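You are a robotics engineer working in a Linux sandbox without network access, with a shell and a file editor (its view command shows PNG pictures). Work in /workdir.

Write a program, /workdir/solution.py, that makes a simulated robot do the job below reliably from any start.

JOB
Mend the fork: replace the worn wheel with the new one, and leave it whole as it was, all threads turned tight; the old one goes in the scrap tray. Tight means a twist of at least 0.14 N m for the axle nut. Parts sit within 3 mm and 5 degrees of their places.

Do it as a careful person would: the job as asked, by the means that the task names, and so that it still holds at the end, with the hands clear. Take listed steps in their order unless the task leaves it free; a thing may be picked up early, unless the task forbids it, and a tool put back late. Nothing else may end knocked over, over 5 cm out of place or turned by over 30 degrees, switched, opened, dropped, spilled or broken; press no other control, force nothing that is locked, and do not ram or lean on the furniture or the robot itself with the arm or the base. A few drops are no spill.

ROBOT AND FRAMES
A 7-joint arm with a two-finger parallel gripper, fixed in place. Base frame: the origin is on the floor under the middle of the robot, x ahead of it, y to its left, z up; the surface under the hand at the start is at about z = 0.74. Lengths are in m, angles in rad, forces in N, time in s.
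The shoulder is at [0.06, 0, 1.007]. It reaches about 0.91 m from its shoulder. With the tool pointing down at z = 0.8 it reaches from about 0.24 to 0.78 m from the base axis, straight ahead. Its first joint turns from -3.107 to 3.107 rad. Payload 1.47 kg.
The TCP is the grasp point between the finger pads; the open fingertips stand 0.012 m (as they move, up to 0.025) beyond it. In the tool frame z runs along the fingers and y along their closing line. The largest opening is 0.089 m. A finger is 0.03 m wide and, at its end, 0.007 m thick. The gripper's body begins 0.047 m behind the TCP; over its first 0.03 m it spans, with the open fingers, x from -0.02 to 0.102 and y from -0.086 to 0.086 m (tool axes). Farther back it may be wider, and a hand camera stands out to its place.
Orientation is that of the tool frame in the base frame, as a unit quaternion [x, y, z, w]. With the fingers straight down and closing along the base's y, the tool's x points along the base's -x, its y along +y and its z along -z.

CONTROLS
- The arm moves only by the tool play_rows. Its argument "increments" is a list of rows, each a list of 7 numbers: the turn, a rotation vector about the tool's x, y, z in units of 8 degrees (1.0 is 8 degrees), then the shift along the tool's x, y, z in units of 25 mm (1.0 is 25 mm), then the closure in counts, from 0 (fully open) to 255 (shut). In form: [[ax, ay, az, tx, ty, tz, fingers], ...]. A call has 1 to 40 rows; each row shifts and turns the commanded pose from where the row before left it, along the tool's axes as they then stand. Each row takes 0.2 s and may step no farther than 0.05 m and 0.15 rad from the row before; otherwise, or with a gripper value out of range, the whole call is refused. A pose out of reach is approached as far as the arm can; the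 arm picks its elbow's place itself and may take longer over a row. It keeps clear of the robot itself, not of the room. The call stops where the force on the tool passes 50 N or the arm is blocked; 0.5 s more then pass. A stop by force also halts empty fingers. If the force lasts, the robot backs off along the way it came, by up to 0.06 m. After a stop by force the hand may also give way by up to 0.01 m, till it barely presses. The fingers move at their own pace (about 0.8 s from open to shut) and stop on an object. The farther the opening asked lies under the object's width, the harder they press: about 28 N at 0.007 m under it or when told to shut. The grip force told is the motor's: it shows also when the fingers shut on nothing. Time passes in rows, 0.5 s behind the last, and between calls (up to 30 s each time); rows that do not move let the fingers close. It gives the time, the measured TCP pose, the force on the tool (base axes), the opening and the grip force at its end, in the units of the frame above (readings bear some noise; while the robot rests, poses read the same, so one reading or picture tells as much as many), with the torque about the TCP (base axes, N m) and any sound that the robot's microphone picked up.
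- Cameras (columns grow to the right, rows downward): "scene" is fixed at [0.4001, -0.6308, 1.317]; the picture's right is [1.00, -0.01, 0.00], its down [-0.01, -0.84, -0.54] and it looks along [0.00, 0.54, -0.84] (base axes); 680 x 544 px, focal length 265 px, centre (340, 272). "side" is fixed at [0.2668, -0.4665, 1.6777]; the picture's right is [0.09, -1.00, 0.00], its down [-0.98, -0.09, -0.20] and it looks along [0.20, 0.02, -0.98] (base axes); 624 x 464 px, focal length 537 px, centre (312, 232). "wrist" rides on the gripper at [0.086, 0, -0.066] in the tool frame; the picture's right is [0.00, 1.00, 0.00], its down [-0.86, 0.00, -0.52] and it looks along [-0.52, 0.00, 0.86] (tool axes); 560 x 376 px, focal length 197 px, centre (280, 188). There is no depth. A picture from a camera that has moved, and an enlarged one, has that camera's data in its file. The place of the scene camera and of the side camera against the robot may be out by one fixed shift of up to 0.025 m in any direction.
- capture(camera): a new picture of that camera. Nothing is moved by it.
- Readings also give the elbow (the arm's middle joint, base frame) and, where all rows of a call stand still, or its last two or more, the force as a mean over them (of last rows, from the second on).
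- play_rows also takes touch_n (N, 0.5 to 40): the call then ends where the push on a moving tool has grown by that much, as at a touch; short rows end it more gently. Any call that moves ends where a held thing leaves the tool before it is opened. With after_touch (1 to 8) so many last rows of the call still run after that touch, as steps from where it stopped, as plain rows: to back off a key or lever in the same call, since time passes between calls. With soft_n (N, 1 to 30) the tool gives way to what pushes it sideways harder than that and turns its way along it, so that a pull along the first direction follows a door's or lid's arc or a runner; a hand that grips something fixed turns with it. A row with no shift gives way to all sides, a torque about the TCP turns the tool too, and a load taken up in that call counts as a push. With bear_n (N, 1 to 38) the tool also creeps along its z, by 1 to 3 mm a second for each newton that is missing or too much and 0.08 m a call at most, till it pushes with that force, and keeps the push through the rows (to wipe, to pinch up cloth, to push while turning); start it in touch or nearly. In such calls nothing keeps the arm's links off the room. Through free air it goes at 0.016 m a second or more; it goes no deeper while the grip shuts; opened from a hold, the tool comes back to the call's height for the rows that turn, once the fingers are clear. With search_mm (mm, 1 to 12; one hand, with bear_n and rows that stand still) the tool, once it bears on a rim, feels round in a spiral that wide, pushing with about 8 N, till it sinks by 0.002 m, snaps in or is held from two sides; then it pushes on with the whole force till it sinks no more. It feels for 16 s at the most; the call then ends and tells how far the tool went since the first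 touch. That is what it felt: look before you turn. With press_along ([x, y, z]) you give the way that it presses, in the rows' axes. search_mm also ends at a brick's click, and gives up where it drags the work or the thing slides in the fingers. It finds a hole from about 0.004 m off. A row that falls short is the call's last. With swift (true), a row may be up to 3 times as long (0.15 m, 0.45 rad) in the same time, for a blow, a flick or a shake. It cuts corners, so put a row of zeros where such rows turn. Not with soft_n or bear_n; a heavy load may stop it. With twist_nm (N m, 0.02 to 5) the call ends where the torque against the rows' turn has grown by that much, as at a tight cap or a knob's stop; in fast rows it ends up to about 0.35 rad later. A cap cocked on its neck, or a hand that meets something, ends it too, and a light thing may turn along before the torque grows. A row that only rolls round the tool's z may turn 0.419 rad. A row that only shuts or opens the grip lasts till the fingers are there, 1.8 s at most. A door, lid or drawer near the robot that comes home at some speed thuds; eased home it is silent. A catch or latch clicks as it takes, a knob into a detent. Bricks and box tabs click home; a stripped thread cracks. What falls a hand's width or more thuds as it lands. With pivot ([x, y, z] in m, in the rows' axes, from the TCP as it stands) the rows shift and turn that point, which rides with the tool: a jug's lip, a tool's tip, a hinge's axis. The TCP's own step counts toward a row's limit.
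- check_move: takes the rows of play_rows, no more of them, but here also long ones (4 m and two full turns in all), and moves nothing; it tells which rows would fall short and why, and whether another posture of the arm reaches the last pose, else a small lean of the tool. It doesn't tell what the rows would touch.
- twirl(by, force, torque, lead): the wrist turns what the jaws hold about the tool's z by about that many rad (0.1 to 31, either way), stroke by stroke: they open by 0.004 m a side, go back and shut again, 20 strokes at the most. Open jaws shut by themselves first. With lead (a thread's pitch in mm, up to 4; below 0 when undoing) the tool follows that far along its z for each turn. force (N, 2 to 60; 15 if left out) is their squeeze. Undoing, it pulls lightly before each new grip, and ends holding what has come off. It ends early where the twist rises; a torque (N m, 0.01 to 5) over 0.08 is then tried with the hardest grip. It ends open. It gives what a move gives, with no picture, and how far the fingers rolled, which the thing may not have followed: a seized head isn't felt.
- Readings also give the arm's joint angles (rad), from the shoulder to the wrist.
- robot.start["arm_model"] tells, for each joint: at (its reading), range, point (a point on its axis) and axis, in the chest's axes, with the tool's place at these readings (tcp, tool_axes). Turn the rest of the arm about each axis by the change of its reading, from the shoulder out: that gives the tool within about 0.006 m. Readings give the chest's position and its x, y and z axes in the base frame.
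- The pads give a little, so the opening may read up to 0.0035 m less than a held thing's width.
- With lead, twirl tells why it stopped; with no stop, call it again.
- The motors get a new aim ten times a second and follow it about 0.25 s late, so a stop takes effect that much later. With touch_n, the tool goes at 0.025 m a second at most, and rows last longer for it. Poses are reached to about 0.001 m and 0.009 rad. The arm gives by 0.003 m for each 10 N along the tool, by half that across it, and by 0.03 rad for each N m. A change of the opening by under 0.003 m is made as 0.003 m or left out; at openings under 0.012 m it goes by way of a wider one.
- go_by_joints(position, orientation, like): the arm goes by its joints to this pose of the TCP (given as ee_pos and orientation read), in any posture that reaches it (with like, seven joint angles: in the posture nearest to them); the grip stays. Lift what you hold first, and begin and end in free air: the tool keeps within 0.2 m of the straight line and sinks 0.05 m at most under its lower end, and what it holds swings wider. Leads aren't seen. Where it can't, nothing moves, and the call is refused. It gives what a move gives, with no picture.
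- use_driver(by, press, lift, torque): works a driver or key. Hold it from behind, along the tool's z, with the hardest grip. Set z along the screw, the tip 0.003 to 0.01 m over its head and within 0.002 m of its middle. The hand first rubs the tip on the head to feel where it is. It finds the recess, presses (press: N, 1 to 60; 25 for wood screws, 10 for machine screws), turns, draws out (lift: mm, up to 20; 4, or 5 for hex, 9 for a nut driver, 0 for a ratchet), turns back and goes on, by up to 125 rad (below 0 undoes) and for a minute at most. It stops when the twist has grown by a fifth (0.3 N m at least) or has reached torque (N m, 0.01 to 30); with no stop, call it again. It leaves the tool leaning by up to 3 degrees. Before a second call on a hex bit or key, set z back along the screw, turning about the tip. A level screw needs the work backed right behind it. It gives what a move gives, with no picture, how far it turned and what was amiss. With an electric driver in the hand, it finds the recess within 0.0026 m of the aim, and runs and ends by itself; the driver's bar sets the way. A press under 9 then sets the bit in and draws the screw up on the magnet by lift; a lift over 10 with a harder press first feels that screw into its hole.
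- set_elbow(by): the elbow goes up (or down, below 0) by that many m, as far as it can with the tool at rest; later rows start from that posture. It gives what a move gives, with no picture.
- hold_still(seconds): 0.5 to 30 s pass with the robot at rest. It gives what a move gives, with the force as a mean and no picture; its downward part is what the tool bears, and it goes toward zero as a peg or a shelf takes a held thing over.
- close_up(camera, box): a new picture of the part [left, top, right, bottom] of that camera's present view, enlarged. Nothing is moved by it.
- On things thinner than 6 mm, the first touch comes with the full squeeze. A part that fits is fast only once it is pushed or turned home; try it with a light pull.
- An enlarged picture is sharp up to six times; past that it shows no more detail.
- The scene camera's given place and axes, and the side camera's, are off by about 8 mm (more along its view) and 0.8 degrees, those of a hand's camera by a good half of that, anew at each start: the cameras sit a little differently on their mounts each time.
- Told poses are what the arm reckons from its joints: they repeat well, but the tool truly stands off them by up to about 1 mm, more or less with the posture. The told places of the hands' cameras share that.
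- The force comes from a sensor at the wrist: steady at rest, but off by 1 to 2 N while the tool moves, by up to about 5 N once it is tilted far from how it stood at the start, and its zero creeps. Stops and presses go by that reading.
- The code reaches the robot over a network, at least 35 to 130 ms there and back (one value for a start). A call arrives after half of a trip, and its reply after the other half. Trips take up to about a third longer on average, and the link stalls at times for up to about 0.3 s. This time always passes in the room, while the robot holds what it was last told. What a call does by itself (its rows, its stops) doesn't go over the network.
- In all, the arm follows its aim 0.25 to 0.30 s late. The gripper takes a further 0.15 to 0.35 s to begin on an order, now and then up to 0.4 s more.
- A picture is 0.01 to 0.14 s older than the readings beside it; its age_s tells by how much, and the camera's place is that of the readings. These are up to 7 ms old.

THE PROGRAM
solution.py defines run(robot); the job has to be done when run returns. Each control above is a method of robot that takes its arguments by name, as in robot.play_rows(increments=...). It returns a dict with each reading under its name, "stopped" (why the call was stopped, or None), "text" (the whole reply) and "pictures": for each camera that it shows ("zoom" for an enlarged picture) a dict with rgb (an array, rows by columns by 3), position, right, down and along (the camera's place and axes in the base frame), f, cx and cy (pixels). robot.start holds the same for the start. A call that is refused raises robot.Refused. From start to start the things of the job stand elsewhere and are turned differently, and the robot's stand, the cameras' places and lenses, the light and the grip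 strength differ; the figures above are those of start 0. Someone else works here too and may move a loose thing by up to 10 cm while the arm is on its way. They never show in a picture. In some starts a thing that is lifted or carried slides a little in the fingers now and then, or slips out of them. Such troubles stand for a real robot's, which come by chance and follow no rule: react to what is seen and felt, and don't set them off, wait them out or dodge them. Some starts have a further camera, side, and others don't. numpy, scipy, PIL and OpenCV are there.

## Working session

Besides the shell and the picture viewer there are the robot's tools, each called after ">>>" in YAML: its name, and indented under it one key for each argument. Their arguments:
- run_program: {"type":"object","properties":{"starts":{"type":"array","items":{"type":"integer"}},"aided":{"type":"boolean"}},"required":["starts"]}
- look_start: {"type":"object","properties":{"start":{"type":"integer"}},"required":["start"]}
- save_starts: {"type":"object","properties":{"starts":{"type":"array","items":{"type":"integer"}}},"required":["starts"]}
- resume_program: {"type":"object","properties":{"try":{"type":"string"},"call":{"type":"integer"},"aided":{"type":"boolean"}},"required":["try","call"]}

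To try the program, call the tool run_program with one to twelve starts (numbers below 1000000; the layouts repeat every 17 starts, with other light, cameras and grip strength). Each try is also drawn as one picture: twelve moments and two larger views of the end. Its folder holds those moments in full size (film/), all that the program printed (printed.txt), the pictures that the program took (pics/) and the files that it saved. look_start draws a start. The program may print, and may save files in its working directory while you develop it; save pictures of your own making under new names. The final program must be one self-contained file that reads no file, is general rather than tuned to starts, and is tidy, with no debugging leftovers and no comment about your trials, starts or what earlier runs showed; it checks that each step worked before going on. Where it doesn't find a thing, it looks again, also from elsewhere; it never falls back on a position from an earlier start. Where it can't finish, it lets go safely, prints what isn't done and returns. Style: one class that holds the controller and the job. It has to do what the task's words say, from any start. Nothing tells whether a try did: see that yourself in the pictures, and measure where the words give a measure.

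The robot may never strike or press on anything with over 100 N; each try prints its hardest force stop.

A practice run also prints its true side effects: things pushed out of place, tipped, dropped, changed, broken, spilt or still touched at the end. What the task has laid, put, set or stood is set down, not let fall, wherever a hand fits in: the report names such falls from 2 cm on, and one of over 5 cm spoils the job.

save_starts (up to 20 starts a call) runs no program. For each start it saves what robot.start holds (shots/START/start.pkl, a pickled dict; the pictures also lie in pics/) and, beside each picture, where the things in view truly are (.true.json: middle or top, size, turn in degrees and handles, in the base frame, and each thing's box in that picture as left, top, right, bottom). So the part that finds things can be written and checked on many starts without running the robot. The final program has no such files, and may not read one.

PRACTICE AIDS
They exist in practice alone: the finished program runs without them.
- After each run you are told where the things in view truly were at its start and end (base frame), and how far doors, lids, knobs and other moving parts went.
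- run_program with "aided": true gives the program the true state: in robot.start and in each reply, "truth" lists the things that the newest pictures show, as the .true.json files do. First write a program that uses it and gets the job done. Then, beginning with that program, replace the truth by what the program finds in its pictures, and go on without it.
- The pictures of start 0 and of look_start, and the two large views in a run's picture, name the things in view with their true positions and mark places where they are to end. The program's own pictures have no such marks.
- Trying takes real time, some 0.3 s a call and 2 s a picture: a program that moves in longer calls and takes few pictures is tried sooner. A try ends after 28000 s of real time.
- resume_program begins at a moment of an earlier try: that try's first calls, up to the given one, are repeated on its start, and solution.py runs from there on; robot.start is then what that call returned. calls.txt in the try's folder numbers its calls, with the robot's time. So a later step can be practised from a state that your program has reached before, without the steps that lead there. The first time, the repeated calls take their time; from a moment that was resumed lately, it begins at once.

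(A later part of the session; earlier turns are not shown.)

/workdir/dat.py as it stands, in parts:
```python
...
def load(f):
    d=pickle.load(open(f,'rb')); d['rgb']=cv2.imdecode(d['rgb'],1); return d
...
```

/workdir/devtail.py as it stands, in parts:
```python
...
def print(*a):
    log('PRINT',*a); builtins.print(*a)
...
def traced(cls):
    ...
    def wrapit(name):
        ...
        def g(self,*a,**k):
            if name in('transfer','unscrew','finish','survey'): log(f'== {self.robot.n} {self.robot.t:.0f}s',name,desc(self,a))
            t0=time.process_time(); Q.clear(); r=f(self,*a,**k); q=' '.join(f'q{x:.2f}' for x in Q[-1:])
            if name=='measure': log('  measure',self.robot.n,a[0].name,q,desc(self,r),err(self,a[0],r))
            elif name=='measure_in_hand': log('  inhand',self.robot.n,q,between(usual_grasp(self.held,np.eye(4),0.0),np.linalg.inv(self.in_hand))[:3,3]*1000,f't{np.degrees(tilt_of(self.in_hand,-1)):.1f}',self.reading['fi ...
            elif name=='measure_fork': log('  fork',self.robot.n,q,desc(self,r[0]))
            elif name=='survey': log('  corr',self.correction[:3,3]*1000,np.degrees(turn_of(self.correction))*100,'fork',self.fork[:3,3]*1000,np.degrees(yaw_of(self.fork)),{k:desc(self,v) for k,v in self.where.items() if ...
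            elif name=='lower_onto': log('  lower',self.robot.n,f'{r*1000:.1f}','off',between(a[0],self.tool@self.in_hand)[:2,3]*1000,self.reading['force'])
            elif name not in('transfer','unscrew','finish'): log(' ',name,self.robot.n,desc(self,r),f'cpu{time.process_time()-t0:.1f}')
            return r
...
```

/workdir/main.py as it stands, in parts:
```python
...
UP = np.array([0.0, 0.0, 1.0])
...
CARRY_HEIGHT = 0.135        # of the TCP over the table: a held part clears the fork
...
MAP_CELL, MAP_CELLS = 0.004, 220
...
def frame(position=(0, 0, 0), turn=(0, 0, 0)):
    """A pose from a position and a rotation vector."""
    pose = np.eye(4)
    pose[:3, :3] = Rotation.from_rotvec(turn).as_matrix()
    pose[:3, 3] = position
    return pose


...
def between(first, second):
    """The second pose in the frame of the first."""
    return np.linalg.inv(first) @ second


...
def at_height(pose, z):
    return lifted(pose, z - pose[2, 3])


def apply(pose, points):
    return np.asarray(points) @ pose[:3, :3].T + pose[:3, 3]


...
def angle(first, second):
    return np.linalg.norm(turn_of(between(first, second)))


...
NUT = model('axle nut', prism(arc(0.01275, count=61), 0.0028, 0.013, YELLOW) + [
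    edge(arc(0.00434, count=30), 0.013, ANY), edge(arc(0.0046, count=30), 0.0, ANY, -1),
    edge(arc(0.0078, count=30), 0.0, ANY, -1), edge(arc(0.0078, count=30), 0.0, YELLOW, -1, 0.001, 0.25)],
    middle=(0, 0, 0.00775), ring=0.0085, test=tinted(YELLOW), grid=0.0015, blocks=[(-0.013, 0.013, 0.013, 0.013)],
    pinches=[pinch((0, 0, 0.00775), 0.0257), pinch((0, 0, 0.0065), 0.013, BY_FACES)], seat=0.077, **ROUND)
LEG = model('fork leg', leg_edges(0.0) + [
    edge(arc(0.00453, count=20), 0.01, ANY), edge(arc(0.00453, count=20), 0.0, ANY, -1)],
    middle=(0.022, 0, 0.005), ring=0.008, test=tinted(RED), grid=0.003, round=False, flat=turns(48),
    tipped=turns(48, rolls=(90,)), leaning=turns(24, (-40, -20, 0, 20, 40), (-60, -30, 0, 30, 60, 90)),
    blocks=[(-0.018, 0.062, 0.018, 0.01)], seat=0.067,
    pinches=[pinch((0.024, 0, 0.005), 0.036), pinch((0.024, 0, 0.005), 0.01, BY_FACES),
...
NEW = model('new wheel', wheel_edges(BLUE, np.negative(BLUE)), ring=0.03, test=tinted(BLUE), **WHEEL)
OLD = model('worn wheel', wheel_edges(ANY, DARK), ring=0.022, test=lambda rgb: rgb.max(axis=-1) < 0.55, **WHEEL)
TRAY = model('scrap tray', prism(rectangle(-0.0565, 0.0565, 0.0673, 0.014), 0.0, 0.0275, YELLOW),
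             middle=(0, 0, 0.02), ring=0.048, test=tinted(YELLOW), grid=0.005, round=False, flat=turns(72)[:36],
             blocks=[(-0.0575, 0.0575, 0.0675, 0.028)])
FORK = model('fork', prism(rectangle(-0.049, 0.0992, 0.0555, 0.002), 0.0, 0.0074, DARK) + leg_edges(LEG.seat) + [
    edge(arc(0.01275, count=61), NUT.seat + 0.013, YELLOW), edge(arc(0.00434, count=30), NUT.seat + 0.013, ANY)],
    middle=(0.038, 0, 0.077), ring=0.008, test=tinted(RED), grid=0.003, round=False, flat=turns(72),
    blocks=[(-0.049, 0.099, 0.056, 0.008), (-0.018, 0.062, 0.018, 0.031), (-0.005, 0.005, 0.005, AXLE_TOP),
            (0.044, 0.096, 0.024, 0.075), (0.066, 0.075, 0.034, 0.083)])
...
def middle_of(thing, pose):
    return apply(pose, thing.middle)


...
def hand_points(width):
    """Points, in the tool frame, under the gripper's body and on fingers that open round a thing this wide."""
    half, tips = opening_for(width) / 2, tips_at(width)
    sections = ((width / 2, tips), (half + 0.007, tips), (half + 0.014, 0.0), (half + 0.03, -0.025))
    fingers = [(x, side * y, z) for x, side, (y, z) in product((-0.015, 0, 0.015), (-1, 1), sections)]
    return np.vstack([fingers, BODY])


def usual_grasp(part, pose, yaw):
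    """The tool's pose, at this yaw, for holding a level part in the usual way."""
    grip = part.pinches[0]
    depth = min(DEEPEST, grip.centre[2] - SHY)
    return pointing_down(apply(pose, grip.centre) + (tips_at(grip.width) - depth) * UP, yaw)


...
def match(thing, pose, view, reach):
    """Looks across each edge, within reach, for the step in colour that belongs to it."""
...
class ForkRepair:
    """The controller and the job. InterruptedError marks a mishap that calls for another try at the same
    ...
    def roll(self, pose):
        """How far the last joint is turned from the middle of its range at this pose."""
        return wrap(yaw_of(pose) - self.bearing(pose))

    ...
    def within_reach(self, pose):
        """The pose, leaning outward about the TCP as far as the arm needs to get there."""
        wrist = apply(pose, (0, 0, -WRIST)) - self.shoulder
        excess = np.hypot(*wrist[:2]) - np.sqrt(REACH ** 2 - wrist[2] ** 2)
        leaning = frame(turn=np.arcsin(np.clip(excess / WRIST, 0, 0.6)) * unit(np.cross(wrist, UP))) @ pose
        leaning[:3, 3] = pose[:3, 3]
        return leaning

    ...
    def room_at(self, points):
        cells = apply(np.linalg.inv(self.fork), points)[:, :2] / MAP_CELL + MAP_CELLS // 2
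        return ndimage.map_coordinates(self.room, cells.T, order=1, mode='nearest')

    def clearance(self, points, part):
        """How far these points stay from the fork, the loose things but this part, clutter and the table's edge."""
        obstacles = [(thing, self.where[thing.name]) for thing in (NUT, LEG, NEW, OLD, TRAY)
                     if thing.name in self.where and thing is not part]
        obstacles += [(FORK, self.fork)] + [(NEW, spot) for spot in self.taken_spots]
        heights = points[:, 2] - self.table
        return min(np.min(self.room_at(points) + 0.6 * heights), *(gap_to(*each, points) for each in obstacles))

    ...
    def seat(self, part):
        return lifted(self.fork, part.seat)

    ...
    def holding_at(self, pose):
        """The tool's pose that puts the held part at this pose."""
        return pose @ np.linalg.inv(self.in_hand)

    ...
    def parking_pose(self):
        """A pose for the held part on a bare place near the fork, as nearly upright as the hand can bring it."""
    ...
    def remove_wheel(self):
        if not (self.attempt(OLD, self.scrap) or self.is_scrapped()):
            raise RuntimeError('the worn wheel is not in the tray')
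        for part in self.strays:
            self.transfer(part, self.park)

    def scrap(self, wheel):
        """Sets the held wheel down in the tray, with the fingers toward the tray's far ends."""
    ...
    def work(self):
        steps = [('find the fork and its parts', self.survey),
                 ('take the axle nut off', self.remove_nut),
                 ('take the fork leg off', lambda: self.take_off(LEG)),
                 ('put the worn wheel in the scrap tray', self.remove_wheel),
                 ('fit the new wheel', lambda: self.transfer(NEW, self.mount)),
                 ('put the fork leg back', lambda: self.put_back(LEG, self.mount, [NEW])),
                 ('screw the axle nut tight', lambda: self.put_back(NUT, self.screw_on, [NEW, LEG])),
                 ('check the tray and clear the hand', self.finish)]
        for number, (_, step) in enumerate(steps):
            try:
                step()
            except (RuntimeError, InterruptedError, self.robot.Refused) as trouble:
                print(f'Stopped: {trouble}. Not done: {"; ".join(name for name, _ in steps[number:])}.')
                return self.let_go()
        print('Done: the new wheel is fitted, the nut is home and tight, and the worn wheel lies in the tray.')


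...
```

>>> run_program:
  starts: [600,601,602,603,604,605,606,607,608,609,610,611]
  aided: false

```text
start 600: the program ran to its end; ended at 602 s after 176 calls; force stops 0; side effects: none; picture: runs/056_start600/film.png
truly, at the start (base frame, m): new wheel middle [0.226, 0.336, 0.757], turned -55.0 degrees; red fork leg middle [0.442, 0.52, 0.812], turned 0.0 degrees; axle nut middle [0.42, 0.52, 0.824], turned 0.0 degrees; worn wheel middle [0.42, 0.52, 0.789], turned 0.0 degrees; scrap tray top [0.648, 0.471, 0.744], turned 8.0 degrees; shaft nut middle [0.065, 0.41, 0.747], turned 0.0 degrees; belt pulley middle [-0.015, 0.425, 0.748], turned 0.0 degrees
truly, at the end (base frame, m): new wheel middle [0.421, 0.52, 0.789], turned 88.0 degrees; red fork leg middle [0.442, 0.52, 0.812], turned 0.0 degrees; axle nut middle [0.42, 0.52, 0.824], turned -9.0 degrees; worn wheel middle [0.649, 0.472, 0.761], turned -21.0 degrees; scrap tray top [0.648, 0.471, 0.744], turned 8.0 degrees; scrap tray middle [0.648, 0.471, 0.754], turned 8.0 degrees; fork leaflet middle [0.491, 0.814, 0.873], turned 11.0 degrees
Done: the new wheel is fitted, the nut is home and tight, and the worn wheel lies in the tray.

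start 601: the program ran to its end; ended at 596 s after 171 calls; force stops 0; side effects: none; picture: runs/056_start601/film.png
truly, at the start (base frame, m): new wheel middle [-0.001, 0.675, 0.757], turned -151.0 degrees; red fork leg middle [0.142, 0.62, 0.812], turned 0.0 degrees; axle nut middle [0.12, 0.62, 0.824], turned 0.0 degrees; worn wheel middle [0.12, 0.62, 0.789], turned 0.0 degrees; scrap tray top [0.307, 0.663, 0.744], turned 19.0 degrees
truly, at the end (base frame, m): new wheel middle [0.121, 0.62, 0.789], turned -150.0 degrees; red fork leg middle [0.142, 0.62, 0.812], turned 0.0 degrees; axle nut middle [0.12, 0.62, 0.824], turned -6.0 degrees; worn wheel middle [0.308, 0.663, 0.761], turned -135.0 degrees; scrap tray top [0.307, 0.663, 0.744], turned 19.0 degrees; scrap tray middle [0.307, 0.663, 0.754], turned 19.0 degrees; fork leaflet middle [0.185, 0.912, 0.873], turned 10.0 degrees
Done: the new wheel is fitted, the nut is home and tight, and the worn wheel lies in the tray.

start 602: the program ran to its end; ended at 599 s after 169 calls; force stops 0; side effects: none; picture: runs/056_start602/film.png
truly, at the start (base frame, m): new wheel middle [0.37, 0.482, 0.757], turned -19.0 degrees; red fork leg middle [0.52, 0.458, 0.812], turned -90.0 degrees; axle nut middle [0.52, 0.48, 0.824], turned -90.0 degrees; worn wheel middle [0.52, 0.48, 0.789], turned -90.0 degrees; scrap tray top [0.524, 0.275, 0.744], turned -116.0 degrees
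truly, at the end (base frame, m): new wheel middle [0.52, 0.48, 0.789], turned -96.0 degrees; red fork leg middle [0.52, 0.458, 0.812], turned -90.0 degrees; axle nut middle [0.52, 0.48, 0.824], turned -103.0 degrees; worn wheel middle [0.524, 0.275, 0.761], turned 94.0 degrees; scrap tray top [0.524, 0.275, 0.744], turned -116.0 degrees; scrap tray middle [0.524, 0.275, 0.754], turned -116.0 degrees; fork leaflet middle [0.783, 0.464, 0.873], turned -91.0 degrees
Done: the new wheel is fitted, the nut is home and tight, and the worn wheel lies in the tray.

start 603: the program ran to its end; ended at 695 s after 226 calls; force stops 0; side effects: none; picture: runs/056_start603/film.png
truly, at the start (base frame, m): new wheel middle [0.257, 0.345, 0.757], turned 131.0 degrees; red fork leg middle [0.468, 0.338, 0.812], turned -45.0 degrees; axle nut middle [0.453, 0.354, 0.824], turned -45.0 degrees; worn wheel middle [0.453, 0.354, 0.789], turned -45.0 degrees; scrap tray top [0.607, 0.202, 0.744], turned -45.0 degrees; shaft nut middle [0.124, 0.527, 0.747], turned -45.0 degrees; belt pulley middle [0.078, 0.594, 0.748], turned -45.0 degrees; roller bearing middle [0.187, 0.583, 0.744], turned 116.0 degrees; roller shaft middle [0.057, 0.735, 0.83], turned -45.0 degrees; orange star wheel middle [0.17, 0.672, 0.747], turned 47.0 degrees
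truly, at the end (base frame, m): new wheel middle [0.452, 0.353, 0.789], turned -131.0 degrees; red fork leg middle [0.468, 0.338, 0.812], turned -45.0 degrees; axle nut middle [0.453, 0.354, 0.824], turned -50.0 degrees; worn wheel middle [0.608, 0.203, 0.761], turned -45.0 degrees; scrap tray top [0.608, 0.203, 0.744], turned -45.0 degrees; scrap tray middle [0.608, 0.203, 0.754], turned -45.0 degrees; fork leaflet middle [0.765, 0.5, 0.873], turned -46.0 degrees
Trying again: the fork leg slipped out of the fingers.
Done: the new wheel is fitted, the nut is home and tight, and the worn wheel lies in the tray.

start 604: the program ran to its end; ended at 621 s after 176 calls; force stops 0; side effects: none; picture: runs/056_start604/film.png
truly, at the start (base frame, m): new wheel middle [0.361, -0.262, 0.757], turned 125.0 degrees; red fork leg middle [0.47, -0.392, 0.812], turned -90.0 degrees; axle nut middle [0.47, -0.37, 0.824], turned -90.0 degrees; worn wheel middle [0.47, -0.37, 0.789], turned -90.0 degrees; scrap tray top [0.558, -0.556, 0.744], turned -67.0 degrees; scrap tray middle [0.558, -0.556, 0.754], turned -67.0 degrees; roller bearing middle [0.445, -0.02, 0.744], turned 71.0 degrees; shaft nut middle [0.36, -0.015, 0.747], turned -90.0 degrees
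truly, at the end (base frame, m): new wheel middle [0.47, -0.37, 0.789], turned 165.0 degrees; red fork leg middle [0.47, -0.392, 0.812], turned -90.0 degrees; axle nut middle [0.47, -0.37, 0.824], turned -99.0 degrees; worn wheel middle [0.558, -0.556, 0.761], turned 140.0 degrees; scrap tray top [0.557, -0.555, 0.744], turned -67.0 degrees; scrap tray middle [0.557, -0.555, 0.754], turned -67.0 degrees; fork leaflet middle [0.805, -0.436, 0.873], turned -91.0 degrees
Done: the new wheel is fitted, the nut is home and tight, and the worn wheel lies in the tray.

start 605: the program ran to its end; ended at 507 s after 278 calls; force stops 0; side effects: sf leg on the floor; picture: runs/056_start605/film.png
truly, at the start (base frame, m): new wheel middle [0.312, 0.526, 0.757], turned 164.0 degrees; red fork leg middle [0.47, 0.408, 0.812], turned -90.0 degrees; axle nut middle [0.47, 0.43, 0.824], turned -90.0 degrees; worn wheel middle [0.47, 0.43, 0.789], turned -90.0 degrees; scrap tray top [0.409, 0.226, 0.744], turned -103.0 degrees; scrap tray middle [0.409, 0.226, 0.754], turned -103.0 degrees
truly, at the end (base frame, m): new wheel middle [0.312, 0.526, 0.757], turned 164.0 degrees; red fork leg middle [-0.286, 0.289, 0.005], turned 14.0 degrees; axle nut middle [0.47, 0.54, 0.747], turned -97.0 degrees; worn wheel middle [0.408, 0.226, 0.761], turned -103.0 degrees; scrap tray top [0.409, 0.227, 0.744], turned -103.0 degrees; scrap tray middle [0.409, 0.227, 0.754], turned -103.0 degrees; fork leaflet middle [0.692, 0.297, 0.873], turned -80.0 degrees
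Trying again: the fork leg slipped out of the fingers.
For now, the fork leg was not found.
Stopped: the fork leg was not found. Not done: put the worn wheel in the scrap tray; fit the new wheel; put the fork leg back; screw the axle nut tight; check the tray and clear the hand.

start 606: the program ran to its end; ended at 579 s after 169 calls; force stops 0; side effects: none; picture: runs/056_start606/film.png
truly, at the start (base frame, m): new wheel middle [0.159, 0.579, 0.757], turned -13.0 degrees; red fork leg middle [0.327, 0.55, 0.812], turned -45.0 degrees; axle nut middle [0.311, 0.566, 0.824], turned -45.0 degrees; worn wheel middle [0.311, 0.566, 0.789], turned -45.0 degrees; scrap tray top [0.449, 0.386, 0.744], turned -77.0 degrees
truly, at the end (base frame, m): new wheel middle [0.311, 0.565, 0.789], turned -18.0 degrees; red fork leg middle [0.327, 0.55, 0.812], turned -45.0 degrees; axle nut middle [0.311, 0.566, 0.824], turned -60.0 degrees; worn wheel middle [0.451, 0.386, 0.761], turned -47.0 degrees; scrap tray top [0.45, 0.386, 0.744], turned -77.0 degrees; scrap tray middle [0.45, 0.386, 0.754], turned -77.0 degrees; fork leaflet middle [0.549, 0.738, 0.873], turned -59.0 degrees
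Done: the new wheel is fitted, the nut is home and tight, and the worn wheel lies in the tray.

start 607: the program ran to its end; ended at 598 s after 184 calls; force stops 0; side effects: none; picture: runs/056_start607/film.png
truly, at the start (base frame, m): new wheel middle [0.448, -0.337, 0.757], turned 153.0 degrees; red fork leg middle [0.52, -0.492, 0.812], turned -90.0 degrees; axle nut middle [0.52, -0.47, 0.824], turned -90.0 degrees; worn wheel middle [0.52, -0.47, 0.789], turned -90.0 degrees; scrap tray top [0.399, -0.631, 0.744], turned -58.0 degrees; shaft nut middle [0.41, -0.115, 0.747], turned -90.0 degrees; roller bearing middle [0.495, -0.12, 0.744], turned 71.0 degrees; belt pulley middle [0.425, -0.035, 0.748], turned -90.0 degrees; roller shaft middle [0.51, 0.08, 0.83], turned -90.0 degrees; orange star wheel middle [0.545, -0.045, 0.747], turned 2.0 degrees
truly, at the end (base frame, m): new wheel middle [0.521, -0.47, 0.789], turned -56.0 degrees; red fork leg middle [0.52, -0.492, 0.812], turned -90.0 degrees; axle nut middle [0.52, -0.47, 0.824], turned -102.0 degrees; worn wheel middle [0.4, -0.632, 0.761], turned -88.0 degrees; scrap tray top [0.399, -0.632, 0.744], turned -58.0 degrees; scrap tray middle [0.399, -0.632, 0.754], turned -58.0 degrees; fork leaflet middle [0.784, -0.534, 0.873], turned -108.0 degrees
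Done: the new wheel is fitted, the nut is home and tight, and the worn wheel lies in the tray.

start 608: the program ran to its end; ended at 605 s after 173 calls; force stops 0; side effects: none; picture: runs/056_start608/film.png
truly, at the start (base frame, m): new wheel middle [0.551, 0.223, 0.757], turned 42.0 degrees; red fork leg middle [0.716, 0.161, 0.812], turned -45.0 degrees; axle nut middle [0.7, 0.177, 0.824], turned -45.0 degrees; worn wheel middle [0.7, 0.177, 0.789], turned -45.0 degrees; scrap tray top [0.742, -0.041, 0.744], turned -59.0 degrees
truly, at the end (base frame, m): new wheel middle [0.7, 0.177, 0.789], turned 133.0 degrees; red fork leg middle [0.716, 0.161, 0.812], turned -45.0 degrees; axle nut middle [0.7, 0.177, 0.824], turned -60.0 degrees; worn wheel middle [0.742, -0.041, 0.761], turned -30.0 degrees; scrap tray top [0.742, -0.041, 0.744], turned -59.0 degrees; scrap tray middle [0.742, -0.041, 0.754], turned -59.0 degrees
Done: the new wheel is fitted, the nut is home and tight, and the worn wheel lies in the tray.

start 609: the program ran to its end; ended at 598 s after 171 calls; force stops 0; side effects: none; picture: runs/056_start609/film.png
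truly, at the start (base frame, m): new wheel middle [0.312, 0.4, 0.757], turned -118.0 degrees; red fork leg middle [0.47, 0.408, 0.812], turned -90.0 degrees; axle nut middle [0.47, 0.43, 0.824], turned -90.0 degrees; worn wheel middle [0.47, 0.43, 0.789], turned -90.0 degrees; scrap tray top [0.504, 0.249, 0.744], turned -73.0 degrees; scrap tray middle [0.504, 0.249, 0.754], turned -73.0 degrees; teal camp t-shirt middle [0.45, -0.298, 0.766], its own corners (two of the hem, then the upper outer ends) [[0.395, -0.321, 0.746], [0.42, -0.274, 0.742], [0.459, -0.331, 0.741], [0.449, -0.152, 0.747]], the middle of its top edge [0.49, -0.26, 0.742], 20% lying open
truly, at the end (base frame, m): new wheel middle [0.47, 0.43, 0.789], turned 150.0 degrees; red fork leg middle [0.47, 0.408, 0.812], turned -90.0 degrees; axle nut middle [0.47, 0.43, 0.824], turned -107.0 degrees; worn wheel middle [0.504, 0.249, 0.761], turned 137.0 degrees; scrap tray top [0.504, 0.249, 0.744], turned -73.0 degrees; scrap tray middle [0.504, 0.249, 0.754], turned -73.0 degrees; fork leaflet middle [0.714, 0.357, 0.873], turned -88.0 degrees
Done: the new wheel is fitted, the nut is home and tight, and the worn wheel lies in the tray.

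start 610: the program ran to its end; ended at 611 s after 186 calls; force stops 0; side effects: none; picture: runs/056_start610/film.png
truly, at the start (base frame, m): new wheel middle [0.385, 0.55, 0.757], turned -145.0 degrees; red fork leg middle [0.47, 0.408, 0.812], turned -90.0 degrees; axle nut middle [0.47, 0.43, 0.824], turned -90.0 degrees; worn wheel middle [0.47, 0.43, 0.789], turned -90.0 degrees; scrap tray top [0.461, 0.241, 0.744], turned -103.0 degrees; scrap tray middle [0.461, 0.241, 0.754], turned -103.0 degrees
truly, at the end (base frame, m): new wheel middle [0.47, 0.43, 0.789], turned -145.0 degrees; red fork leg middle [0.47, 0.409, 0.812], turned -90.0 degrees; axle nut middle [0.47, 0.43, 0.824], turned -104.0 degrees; worn wheel middle [0.46, 0.24, 0.761], turned 110.0 degrees; scrap tray top [0.461, 0.241, 0.744], turned -103.0 degrees; scrap tray middle [0.461, 0.241, 0.754], turned -103.0 degrees; fork leaflet middle [0.709, 0.308, 0.873], turned -104.0 degrees
Trying again: the fork leg slipped out of the fingers.
Done: the new wheel is fitted, the nut is home and tight, and the worn wheel lies in the tray.

start 611: the program ran to its end; ended at 640 s after 192 calls; force stops 0; side effects: none; picture: runs/056_start611/film.png
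truly, at the start (base frame, m): new wheel middle [0.498, -0.221, 0.757], turned -77.0 degrees; red fork leg middle [0.47, -0.392, 0.812], turned -90.0 degrees; axle nut middle [0.47, -0.37, 0.824], turned -90.0 degrees; worn wheel middle [0.47, -0.37, 0.789], turned -90.0 degrees; scrap tray top [0.334, -0.513, 0.744], turned -62.0 degrees; roller shaft middle [0.46, 0.18, 0.83], turned -90.0 degrees; shaft nut middle [0.36, -0.015, 0.747], turned -90.0 degrees; roller bearing middle [0.445, -0.02, 0.744], turned 71.0 degrees; belt pulley middle [0.375, 0.065, 0.748], turned -90.0 degrees; orange star wheel middle [0.495, 0.055, 0.747], turned 2.0 degrees
truly, at the end (base frame, m): new wheel middle [0.47, -0.37, 0.789], turned 15.0 degrees; red fork leg middle [0.47, -0.392, 0.812], turned -90.0 degrees; axle nut middle [0.47, -0.37, 0.824], turned -113.0 degrees; worn wheel middle [0.334, -0.515, 0.761], turned -89.0 degrees; scrap tray top [0.334, -0.513, 0.744], turned -62.0 degrees; scrap tray middle [0.334, -0.513, 0.754], turned -62.0 degrees; fork leaflet middle [0.726, -0.444, 0.873], turned -108.0 degrees
Trying again: the new wheel slipped out of the fingers.
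Done: the new wheel is fitted, the nut is home and tight, and the worn wheel lies in the tray.
```

View /workdir/runs/056_start605/film.png

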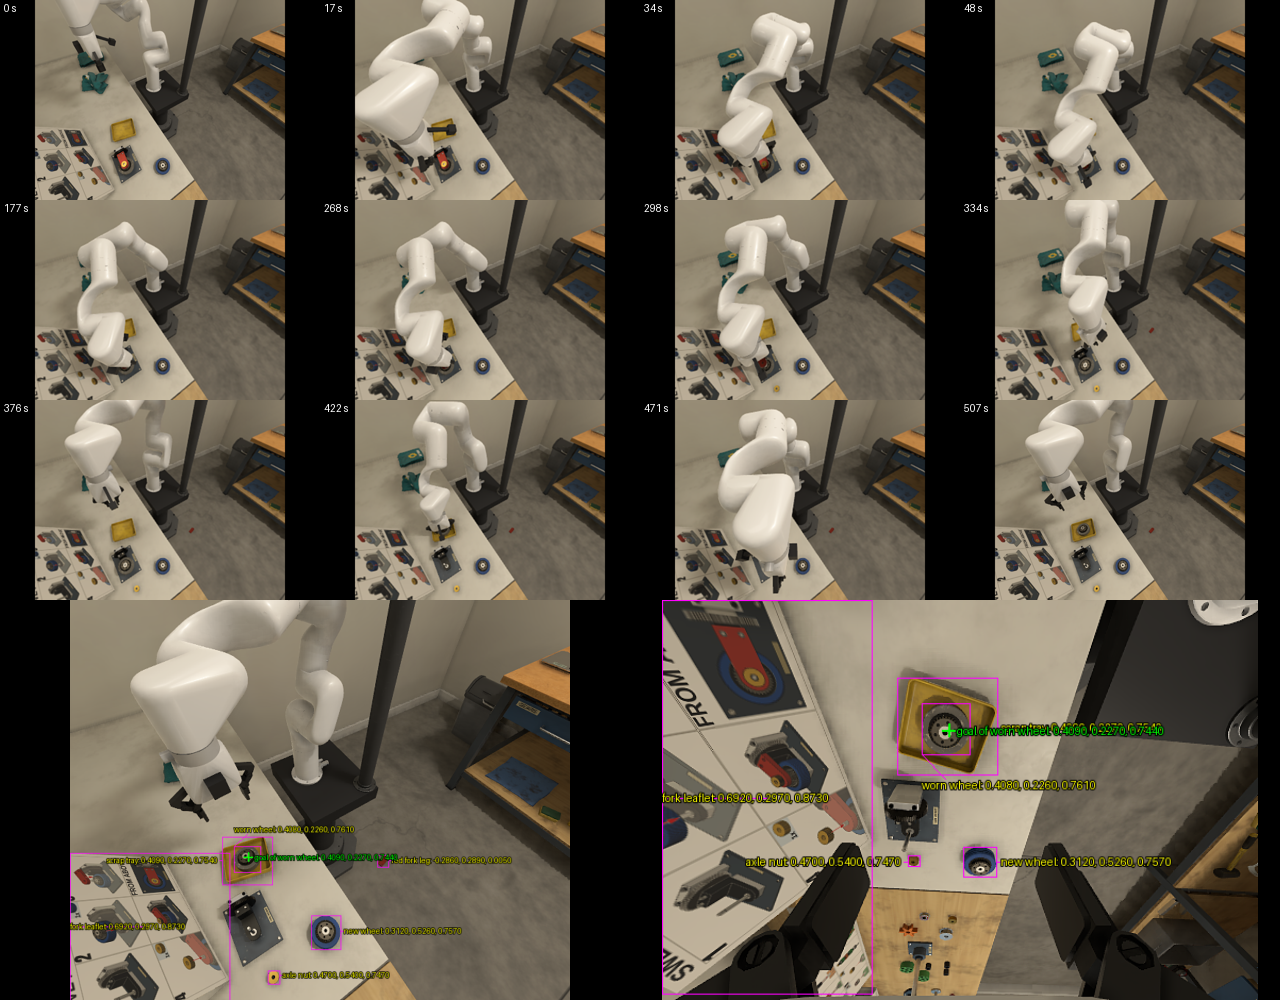

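```bash
cd /workdir && sed -n 24,70p runs/056_start605/calls.txt | tr '\n' ';'; echo; ls runs/056_start605/pics | grep png | head -30 | tr '\n' ' '; python - <<'E'
import json,glob
for f in sorted(glob.glob('/workdir/runs/056_start605/pics/*.json'))[8:24]:
    p=json.load(open(f)); print(f[-16:],p['position'],p['along'])
E
```

```text
24 177.7 s play_rows;25 243.4 s twirl;26 245.4 s play_rows;27 247.1 s play_rows;28 248.4 s play_rows;29 249.3 s play_rows;30 267.7 s twirl;31 269.1 s play_rows;32 273.4 s play_rows;33 273.5 s close_up;34 278.2 s play_rows;35 278.4 s close_up;36 280.8 s play_rows;37 282.2 s play_rows;38 284.1 s play_rows;39 285.1 s play_rows;40 286.9 s play_rows;41 287.0 s close_up;42 288.4 s play_rows;43 289.3 s play_rows;44 290.2 s play_rows;45 292.1 s play_rows;46 292.2 s close_up;47 293.6 s play_rows;48 293.7 s close_up;49 295.8 s play_rows;50 296.0 s close_up;51 298.5 s play_rows;52 300.3 s play_rows;53 301.2 s play_rows;54 302.1 s play_rows;55 302.2 s capture;56 302.3 s close_up;57 302.5 s close_up;58 303.2 s close_up;59 303.4 s close_up;60 304.1 s close_up;61 304.3 s close_up;62 306.8 s close_up;63 307.1 s close_up;64 311.0 s play_rows;65 311.1 s capture;66 311.3 s close_up;67 311.4 s close_up;68 313.3 s play_rows;69 313.4 s capture;70 313.6 s close_up;
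000_scene.png 000_side.png 000_wrist.png 004_wrist.png 005_zoom.png 009_zoom.png 012_zoom.png 014_zoom.png 017_zoom.png 043_zoom.png 045_zoom.png 052_zoom.png 057_zoom.png 059_zoom.png 061_zoom.png 067_wrist.png 068_zoom.png 069_zoom.png 070_zoom.png 071_zoom.png 072_zoom.png 073_zoom.png 074_zoom.png 075_zoom.png 077_wrist.png 078_zoom.png 079_zoom.png 081_wrist.png 082_zoom.png 083_zoom.png cs/017_zoom.json [0.4672, 0.5016, 0.9654] [-0.0122, -0.5191, -0.8546]
cs/043_zoom.json [0.4709, 0.6273, 0.9425] [-0.002, -0.5177, -0.8556]
cs/045_zoom.json [0.4706, 0.6279, 0.8504] [0.0029, -0.525, -0.8512]
cs/052_zoom.json [0.4701, 0.4955, 0.9467] [-0.002, -0.5194, -0.8546]
cs/057_zoom.json [0.4714, 0.4932, 0.9128] [-0.0064, -0.5193, -0.8546]
cs/059_zoom.json [0.4705, 0.4936, 0.8995] [-0.0016, -0.5197, -0.8543]
cs/061_zoom.json [0.4706, 0.4936, 0.8997] [-0.0012, -0.5189, -0.8549]
s/067_wrist.json [0.3661, 0.4853, 0.9479] [-0.0008, -0.5174, -0.8557]
cs/068_zoom.json [0.3662, 0.4853, 0.9478] [-0.001, -0.5174, -0.8558]
cs/069_zoom.json [0.3662, 0.4852, 0.9478] [-0.0011, -0.5174, -0.8558]
cs/070_zoom.json [0.3662, 0.4852, 0.9478] [-0.0011, -0.5173, -0.8558]
cs/071_zoom.json [0.3662, 0.4852, 0.9478] [-0.0011, -0.5173, -0.8558]
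cs/072_zoom.json [0.3662, 0.4852, 0.9478] [-0.0011, -0.5173, -0.8558]
cs/073_zoom.json [0.3662, 0.4852, 0.9478] [-0.001, -0.5173, -0.8558]
cs/074_zoom.json [0.3662, 0.4852, 0.9478] [-0.0011, -0.5173, -0.8558]
cs/075_zoom.json [0.3662, 0.4852, 0.9478] [-0.001, -0.5173, -0.8558]
```

```bash
cd /workdir && python - <<'E'
import glob,re,numpy as np
R={}
num=r'\[([^\]]*)\]'
for f in sorted(glob.glob('runs/*/log.txt')):
    for l in open(f):
        m=re.match(r'DROP \d+ (.*) from '+num+' to '+num+r' tilt (\S+)',l)
        if m:
            a,b=[np.array(m[k].split(),float) for k in (2,3)]
            R.setdefault(m[1],[]).append((np.hypot(*(a-b)[:2]),a[2],b[2],a[0],a[1],b[0],b[1],f[5:18]))
for k,v in R.items():
    d=np.array([x[0] for x in v]); print(k,len(v),'dist q50,75,90,95,max',np.round(np.quantile(d,[.5,.75,.9,.95,1])),'floor',sum(x[2]<-100 for x in v))
    for x in v:
        if x[0]>90: print('    ',np.round(x[:7]),x[7])
P={}
for f in sorted(glob.glob('runs/04[0-9]*/log.txt')):
    cur=None
    for l in open(f):
        m=re.match(r'== \d+ \S+ transfer (.*) (park|mount|scrap|screw_on)',l)
        if m: cur=m[1] if m[2]=='park' else None
        m=re.match(r'  parking_pose \d+ '+num+r' y\S+ t(\S+)',l)
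        if m and cur and float(m[2])<5:
            P.setdefault(int(re.search(r'start(\d+)',f)[1])%17,{}).setdefault(cur,np.array(m[1].split(),float)[:2].round()); cur=None
for k in sorted(P): print(k,P[k])
E
```

```text
axle nut 62 dist q50,75,90,95,max [ 19.  38.  88. 145. 519.] floor 1
     [ 347.  135.   13.  -43.   11. -389.   37.] 024_start66/l
     [ 184.  170.   14.  -24.  -54.   37. -228.] 024_start70/l
     [ 132.  135.    7.  -31.   -1. -162.   16.] 041_start401/
     [  95.  154.    7.   43. -122.   96. -200.] 041_start401/
     [ 145.  135.    7.  -61.   16. -206.   11.] 041_start406/
     [ 519.  135. -733.   -0.   -0. -292. -430.] 044_start410/
fork leg 63 dist q50,75,90,95,max [ 10.  25.  44.  61. 104.] floor 0
     [ 104.  126.    5.   24.    0.   13. -103.] 028_start79/l
     [  99.  134.    4.   19.  -24.  -30. -110.] 041_start404/
worn wheel 75 dist q50,75,90,95,max [   3.   27.  139.  178. 1516.] floor 1
     [ 533.  140.   42.   97.   44. -385.  273.] 027_start77/l
     [ 143.  140.   17.  145.  -18.   74. -141.] 028_start79/l
     [ 133.  140.   24.   96.  -68.    4. -165.] 028_start80/l
     [  91.  140.   26.  105.  -96.  172. -157.] 028_start84/l
     [ 175.  140.   23.   94.  -62.  -13. -200.] 034_start98/l
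     [ 1516.   140.  -701.   108.   -17.   273. -1524.] 035_start102/
     [ 184.  135.   17.    0.    1. -111. -146.] 035_start105/
     [ 133.  139.   24.   93.  -62.   11. -166.] 035_start98/l
     [151. 140.  18. 119.  55. -12. 130.] 041_start400/
     [ 148.  140.   16.  165. -111.   52. -206.] 041_start404/
     [ 293.  140.   17.  110.  -30. -111. -222.] 044_start410/
new wheel 12 dist q50,75,90,95,max [ 11.  18.  25.  85. 157.] floor 0
     [ 157.  170.   38. -140.  -75. -115. -230.] 023_start63/l
0 {'axle nut': array([-110.,  -30.]), 'fork leg': array([ -30., -120.])}
1 {'axle nut': array([-110.,   -0.]), 'fork leg': array([ -30., -121.])}
2 {'axle nut': array([ -50., -120.]), 'fork leg': array([  30., -150.]), 'new wheel': array([-125.,  -89.])}
3 {'axle nut': array([-110.,  -30.]), 'fork leg': array([ -29., -120.])}
4 {'axle nut': array([-110.,  -15.]), 'fork leg': array([ -30., -120.])}
5 {'axle nut': array([-110.,    0.]), 'fork leg': array([ -29., -120.])}
6 {'axle nut': array([-110.,  -45.]), 'fork leg': array([ -30., -120.])}
7 {'axle nut': array([ -95., -105.]), 'fork leg': array([ 106., -149.])}
9 {'axle nut': array([-110.,   15.]), 'fork leg': array([   1., -135.])}
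10 {'axle nut': array([-110.,   -0.]), 'fork leg': array([  60., -149.])}
11 {'axle nut': array([-110.,   -0.]), 'fork leg': array([ -15., -136.])}
12 {'axle nut': array([-110.,   30.]), 'fork leg': array([ -29., -120.])}
13 {'axle nut': array([-110.,   30.]), 'fork leg': array([ -30., -119.])}
14 {'axle nut': array([-110.,    0.]), 'fork leg': array([-119., -120.])}
15 {'axle nut': array([-110.,   30.]), 'fork leg': array([ -29., -135.])}
16 {'axle nut': array([ -50., -120.]), 'fork leg': array([-164.,  -74.])}
```

```bash
cd /workdir && cat > pk.py <<'E'
import glob,re,sys
exec(open(sys.argv[1]).read())
np.set_printoptions(precision=0,suppress=True,linewidth=200)
L={}
for f in sorted(glob.glob('runs/0[45]*/log.txt')):
    t=open(f).read(); m=re.search(r"  corr .* fork \[([^\]]*)\] (\S+) (\{.*\})",t)
    if m and glob.glob(f[:-7]+'room.png') and len(eval(m[3]))==2: L[int(re.search(r'start(\d+)',f)[1])%17]=(f,m)
tiles=[]
for k in sorted(L):
    f,m=L[k]; j=ForkRepair.__new__(ForkRepair)
    j.fork=frame(np.array(m[1].split(),float)/1000,np.radians(float(m[2]))*UP); j.table=j.fork[2,3]; j.shoulder=np.array([0.06,0,1.007]); j.taken_spots=[]
    bare=cv2.imread(f[:-7]+'room.png',0)>128; j.room=(ndimage.distance_transform_edt(bare)-ndimage.distance_transform_edt(~bare))*MAP_CELL
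    j.where={}
    for n,s in eval(m[3]).items():
        q=re.match(r'\[([^\]]*)\] y(\S+)',s); j.where[n]=j.fork@frame(np.array(q[1].split(),float)/1000,np.radians(float(q[2]))*UP)
    j.where.update({p.name:j.seat(p) for p in (OLD,LEG,NUT)}); out=[]
    for p in (NUT,LEG):
        j.held=p; j.width=p.pinches[0].width; j.in_hand=np.linalg.inv(usual_grasp(p,np.eye(4),np.pi))
        pose=j.parking_pose(); j.where[p.name]=pose; tool=j.holding_at(pose)
        out.append(f'{between(j.fork,pose)[:2,3]*1000} room {j.room_at(middle_of(p,pose)[None])[0]*1000:.0f} clear {j.clearance(apply(pose,p.points)*(1,1,0)+j.table*UP,p)*1000:.0f} hand {j.clearance(apply(tool,hand_points(j.width)),p)*1000:.0f} lean {np.degrees(angle(tool,j.within_reach(at_height(tool,j.table+CARRY_HEIGHT)))):.0f} roll {j.roll(tool):.1f}')
    print(k,' | '.join(out))
    im=np.where(bare[...,None],200,60).astype(np.uint8).repeat(3,2); im=cv2.resize(im,None,fx=2,fy=2,interpolation=cv2.INTER_NEAREST)
    for th,col in ((FORK,(0,0,0)),(NUT,(0,140,255)),(LEG,(0,0,255)),(NEW,(255,0,0)),(TRAY,(0,160,160))):
        P=apply(between(j.fork,j.where.get(th.name,j.fork)),th.points)[:,:2]/MAP_CELL*2+MAP_CELLS
        for x,y in P.astype(int): im[x,y]=col
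    im=im[70:370,70:370].copy(); cv2.putText(im,str(k),(5,20),0,0.7,(0,255,0),2); tiles.append(im)
while len(tiles)%6: tiles.append(tiles[0]*0)
cv2.imwrite(sys.argv[2],np.vstack([np.hstack(tiles[i:i+6]) for i in range(0,len(tiles),6)]))
E
python pk.py main.py pk0.png
```

```text
0 [-110.  -15.] room 118 clear 48 hand 23 lean 0 roll 2.1 | [ -29. -120.] room 136 clear 46 hand 24 lean 0 roll 2.5
1 [-110.   -0.] room 78 clear 48 hand 41 lean 0 roll 2.1 | [ -29. -120.] room 101 clear 46 hand 24 lean 0 roll 2.5
2 [ -50. -120.] room 136 clear 51 hand 20 lean 0 roll 1.3 | [  31. -150.] room 103 clear 55 hand 30 lean 0 roll 1.5
3 [-110.  -30.] room 118 clear 48 hand 30 lean 0 roll 1.9 | [ -29. -120.] room 138 clear 46 hand 24 lean 0 roll 2.1
4 [-110.  -15.] room 118 clear 47 hand 23 lean 0 roll 1.7 | [ -29. -120.] room 110 clear 46 hand 24 lean 0 roll 1.9
5 [-110.   -0.] room 118 clear 48 hand 46 lean 0 roll 2.0 | [ -29. -120.] room 136 clear 46 hand 24 lean 0 roll 2.3
6 [-110.  -45.] room 118 clear 48 hand 25 lean 0 roll 1.5 | [ -29. -120.] room 136 clear 46 hand 24 lean 0 roll 1.7
7 [ -95. -105.] room 83 clear 54 hand 36 lean 0 roll 0.6 | [ 106. -150.] room 106 clear 50 hand 30 lean 0 roll 0.7
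8 [-110.   -0.] room 92 clear 48 hand 46 lean 0 roll 1.4 | [ -14. -135.] room 94 clear 55 hand 29 lean 0 roll 1.7
9 [-110.   -0.] room 60 clear 47 hand 31 lean 0 roll 2.1 | [   1. -135.] room 121 clear 54 hand 25 lean 0 roll 2.5
10 [-110.   -0.] room 104 clear 48 hand 46 lean 0 roll 0.7 | [  16. -150.] room 103 clear 55 hand 31 lean 0 roll 0.6
11 [-110.   -0.] room 118 clear 48 hand 24 lean 0 roll 1.0 | [ -14. -135.] room 121 clear 51 hand 29 lean 0 roll 1.1
12 [-110.   30.] room 118 clear 48 hand 27 lean 0 roll 2.2 | [ -29. -120.] room 107 clear 46 hand 24 lean 0 roll 2.5
13 [-110.   45.] room 69 clear 48 hand 40 lean 0 roll 1.9 | [ -29. -120.] room 116 clear 46 hand 24 lean 0 roll 2.2
14 [-110.   -0.] room 110 clear 48 hand 41 lean 0 roll 0.7 | [-119. -120.] room 117 clear 47 hand 42 lean 0 roll 0.5
15 [-110.   15.] room 118 clear 48 hand 24 lean 0 roll 0.7 | [ -29. -135.] room 121 clear 47 hand 38 lean 0 roll 0.6
16 [ -50. -120.] room 119 clear 51 hand 20 lean 0 roll 2.4 | [-164.  -75.] room 86 clear 46 hand 18 lean 0 roll 2.2
```

View /workdir/pk0.png

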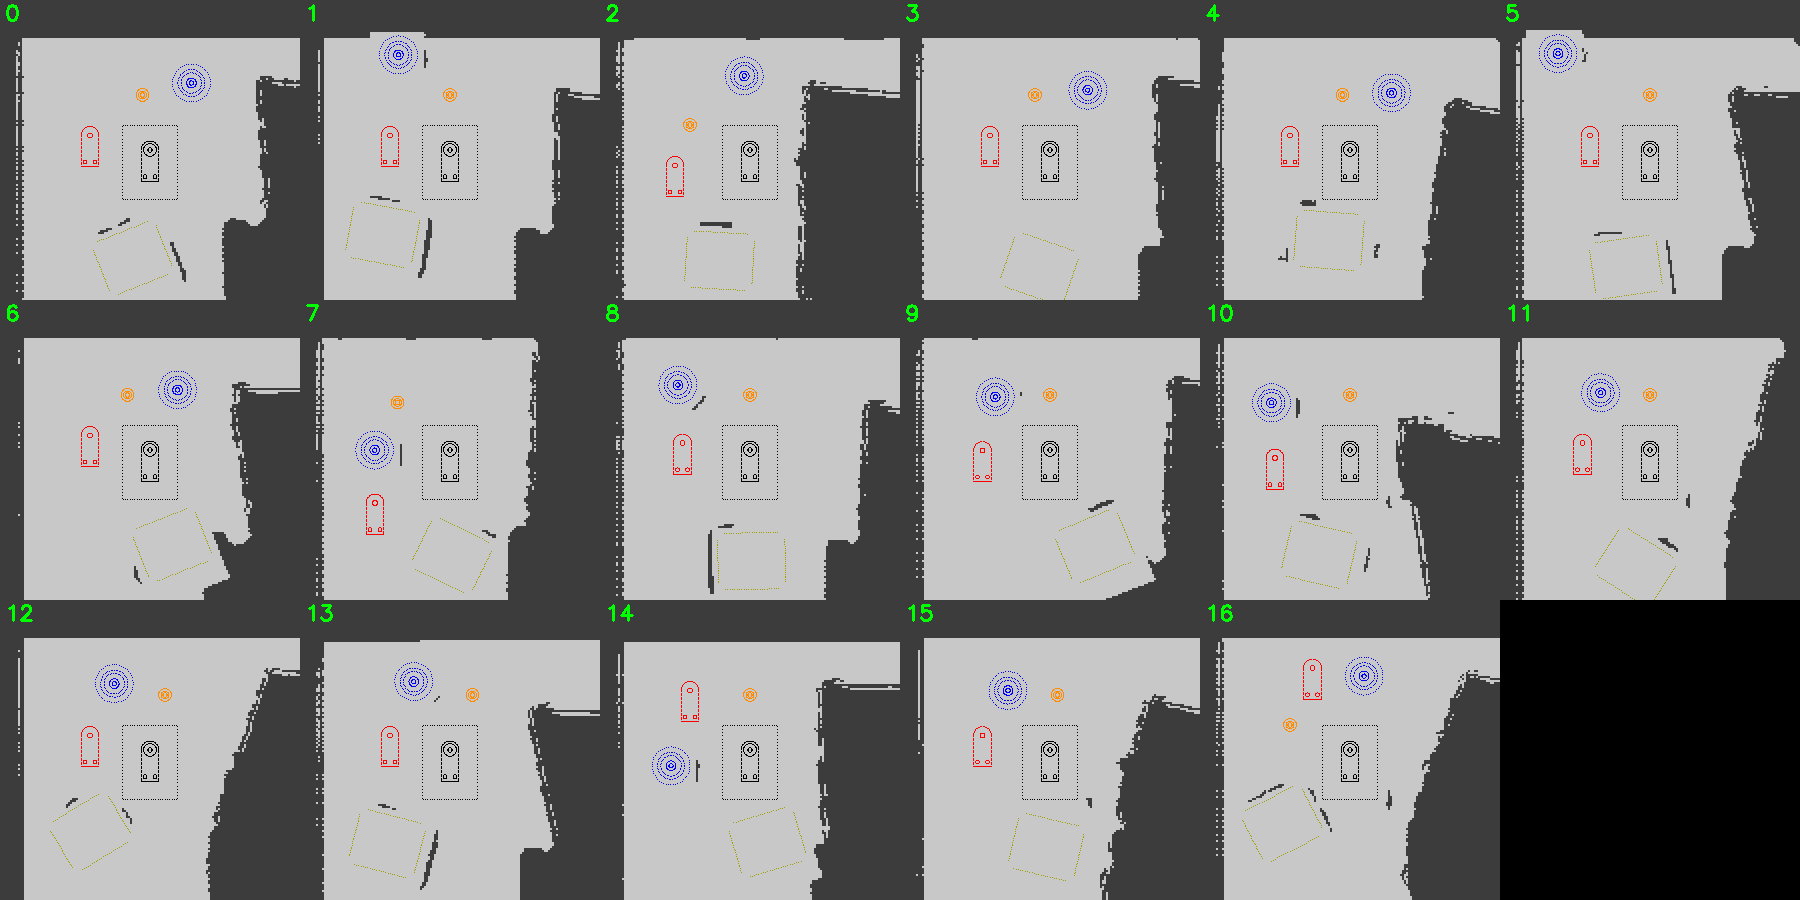

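```bash
cd /workdir && python - <<'E'
s=open('main.py').read()
def rep(a,b):
    global s
    assert s.count(a)==1,a; s=s.replace(a,b)
rep('''            raise RuntimeError('the worn wheel is not in the tray')
        for part in self.strays:
''','''            raise RuntimeError('the worn wheel is not in the tray')

    def fetch_strays(self):
        for part in self.strays:
''')
rep('''                 ('fit the new wheel', ''','''                 ('pick up any fallen parts', self.fetch_strays),
                 ('fit the new wheel', ''')
open('main.py','w').write(s)
E
diff main_v8.py main.py; cp main.py main_v9.py; cp main.py solution.py; awk 'length>120' solution.py | wc -l; python -c "import solution; print('imports')"
```

```text
1126a1127,1128
> 
>     def fetch_strays(self):
1225a1228
>                  ('pick up any fallen parts', self.fetch_strays),
0
imports
```

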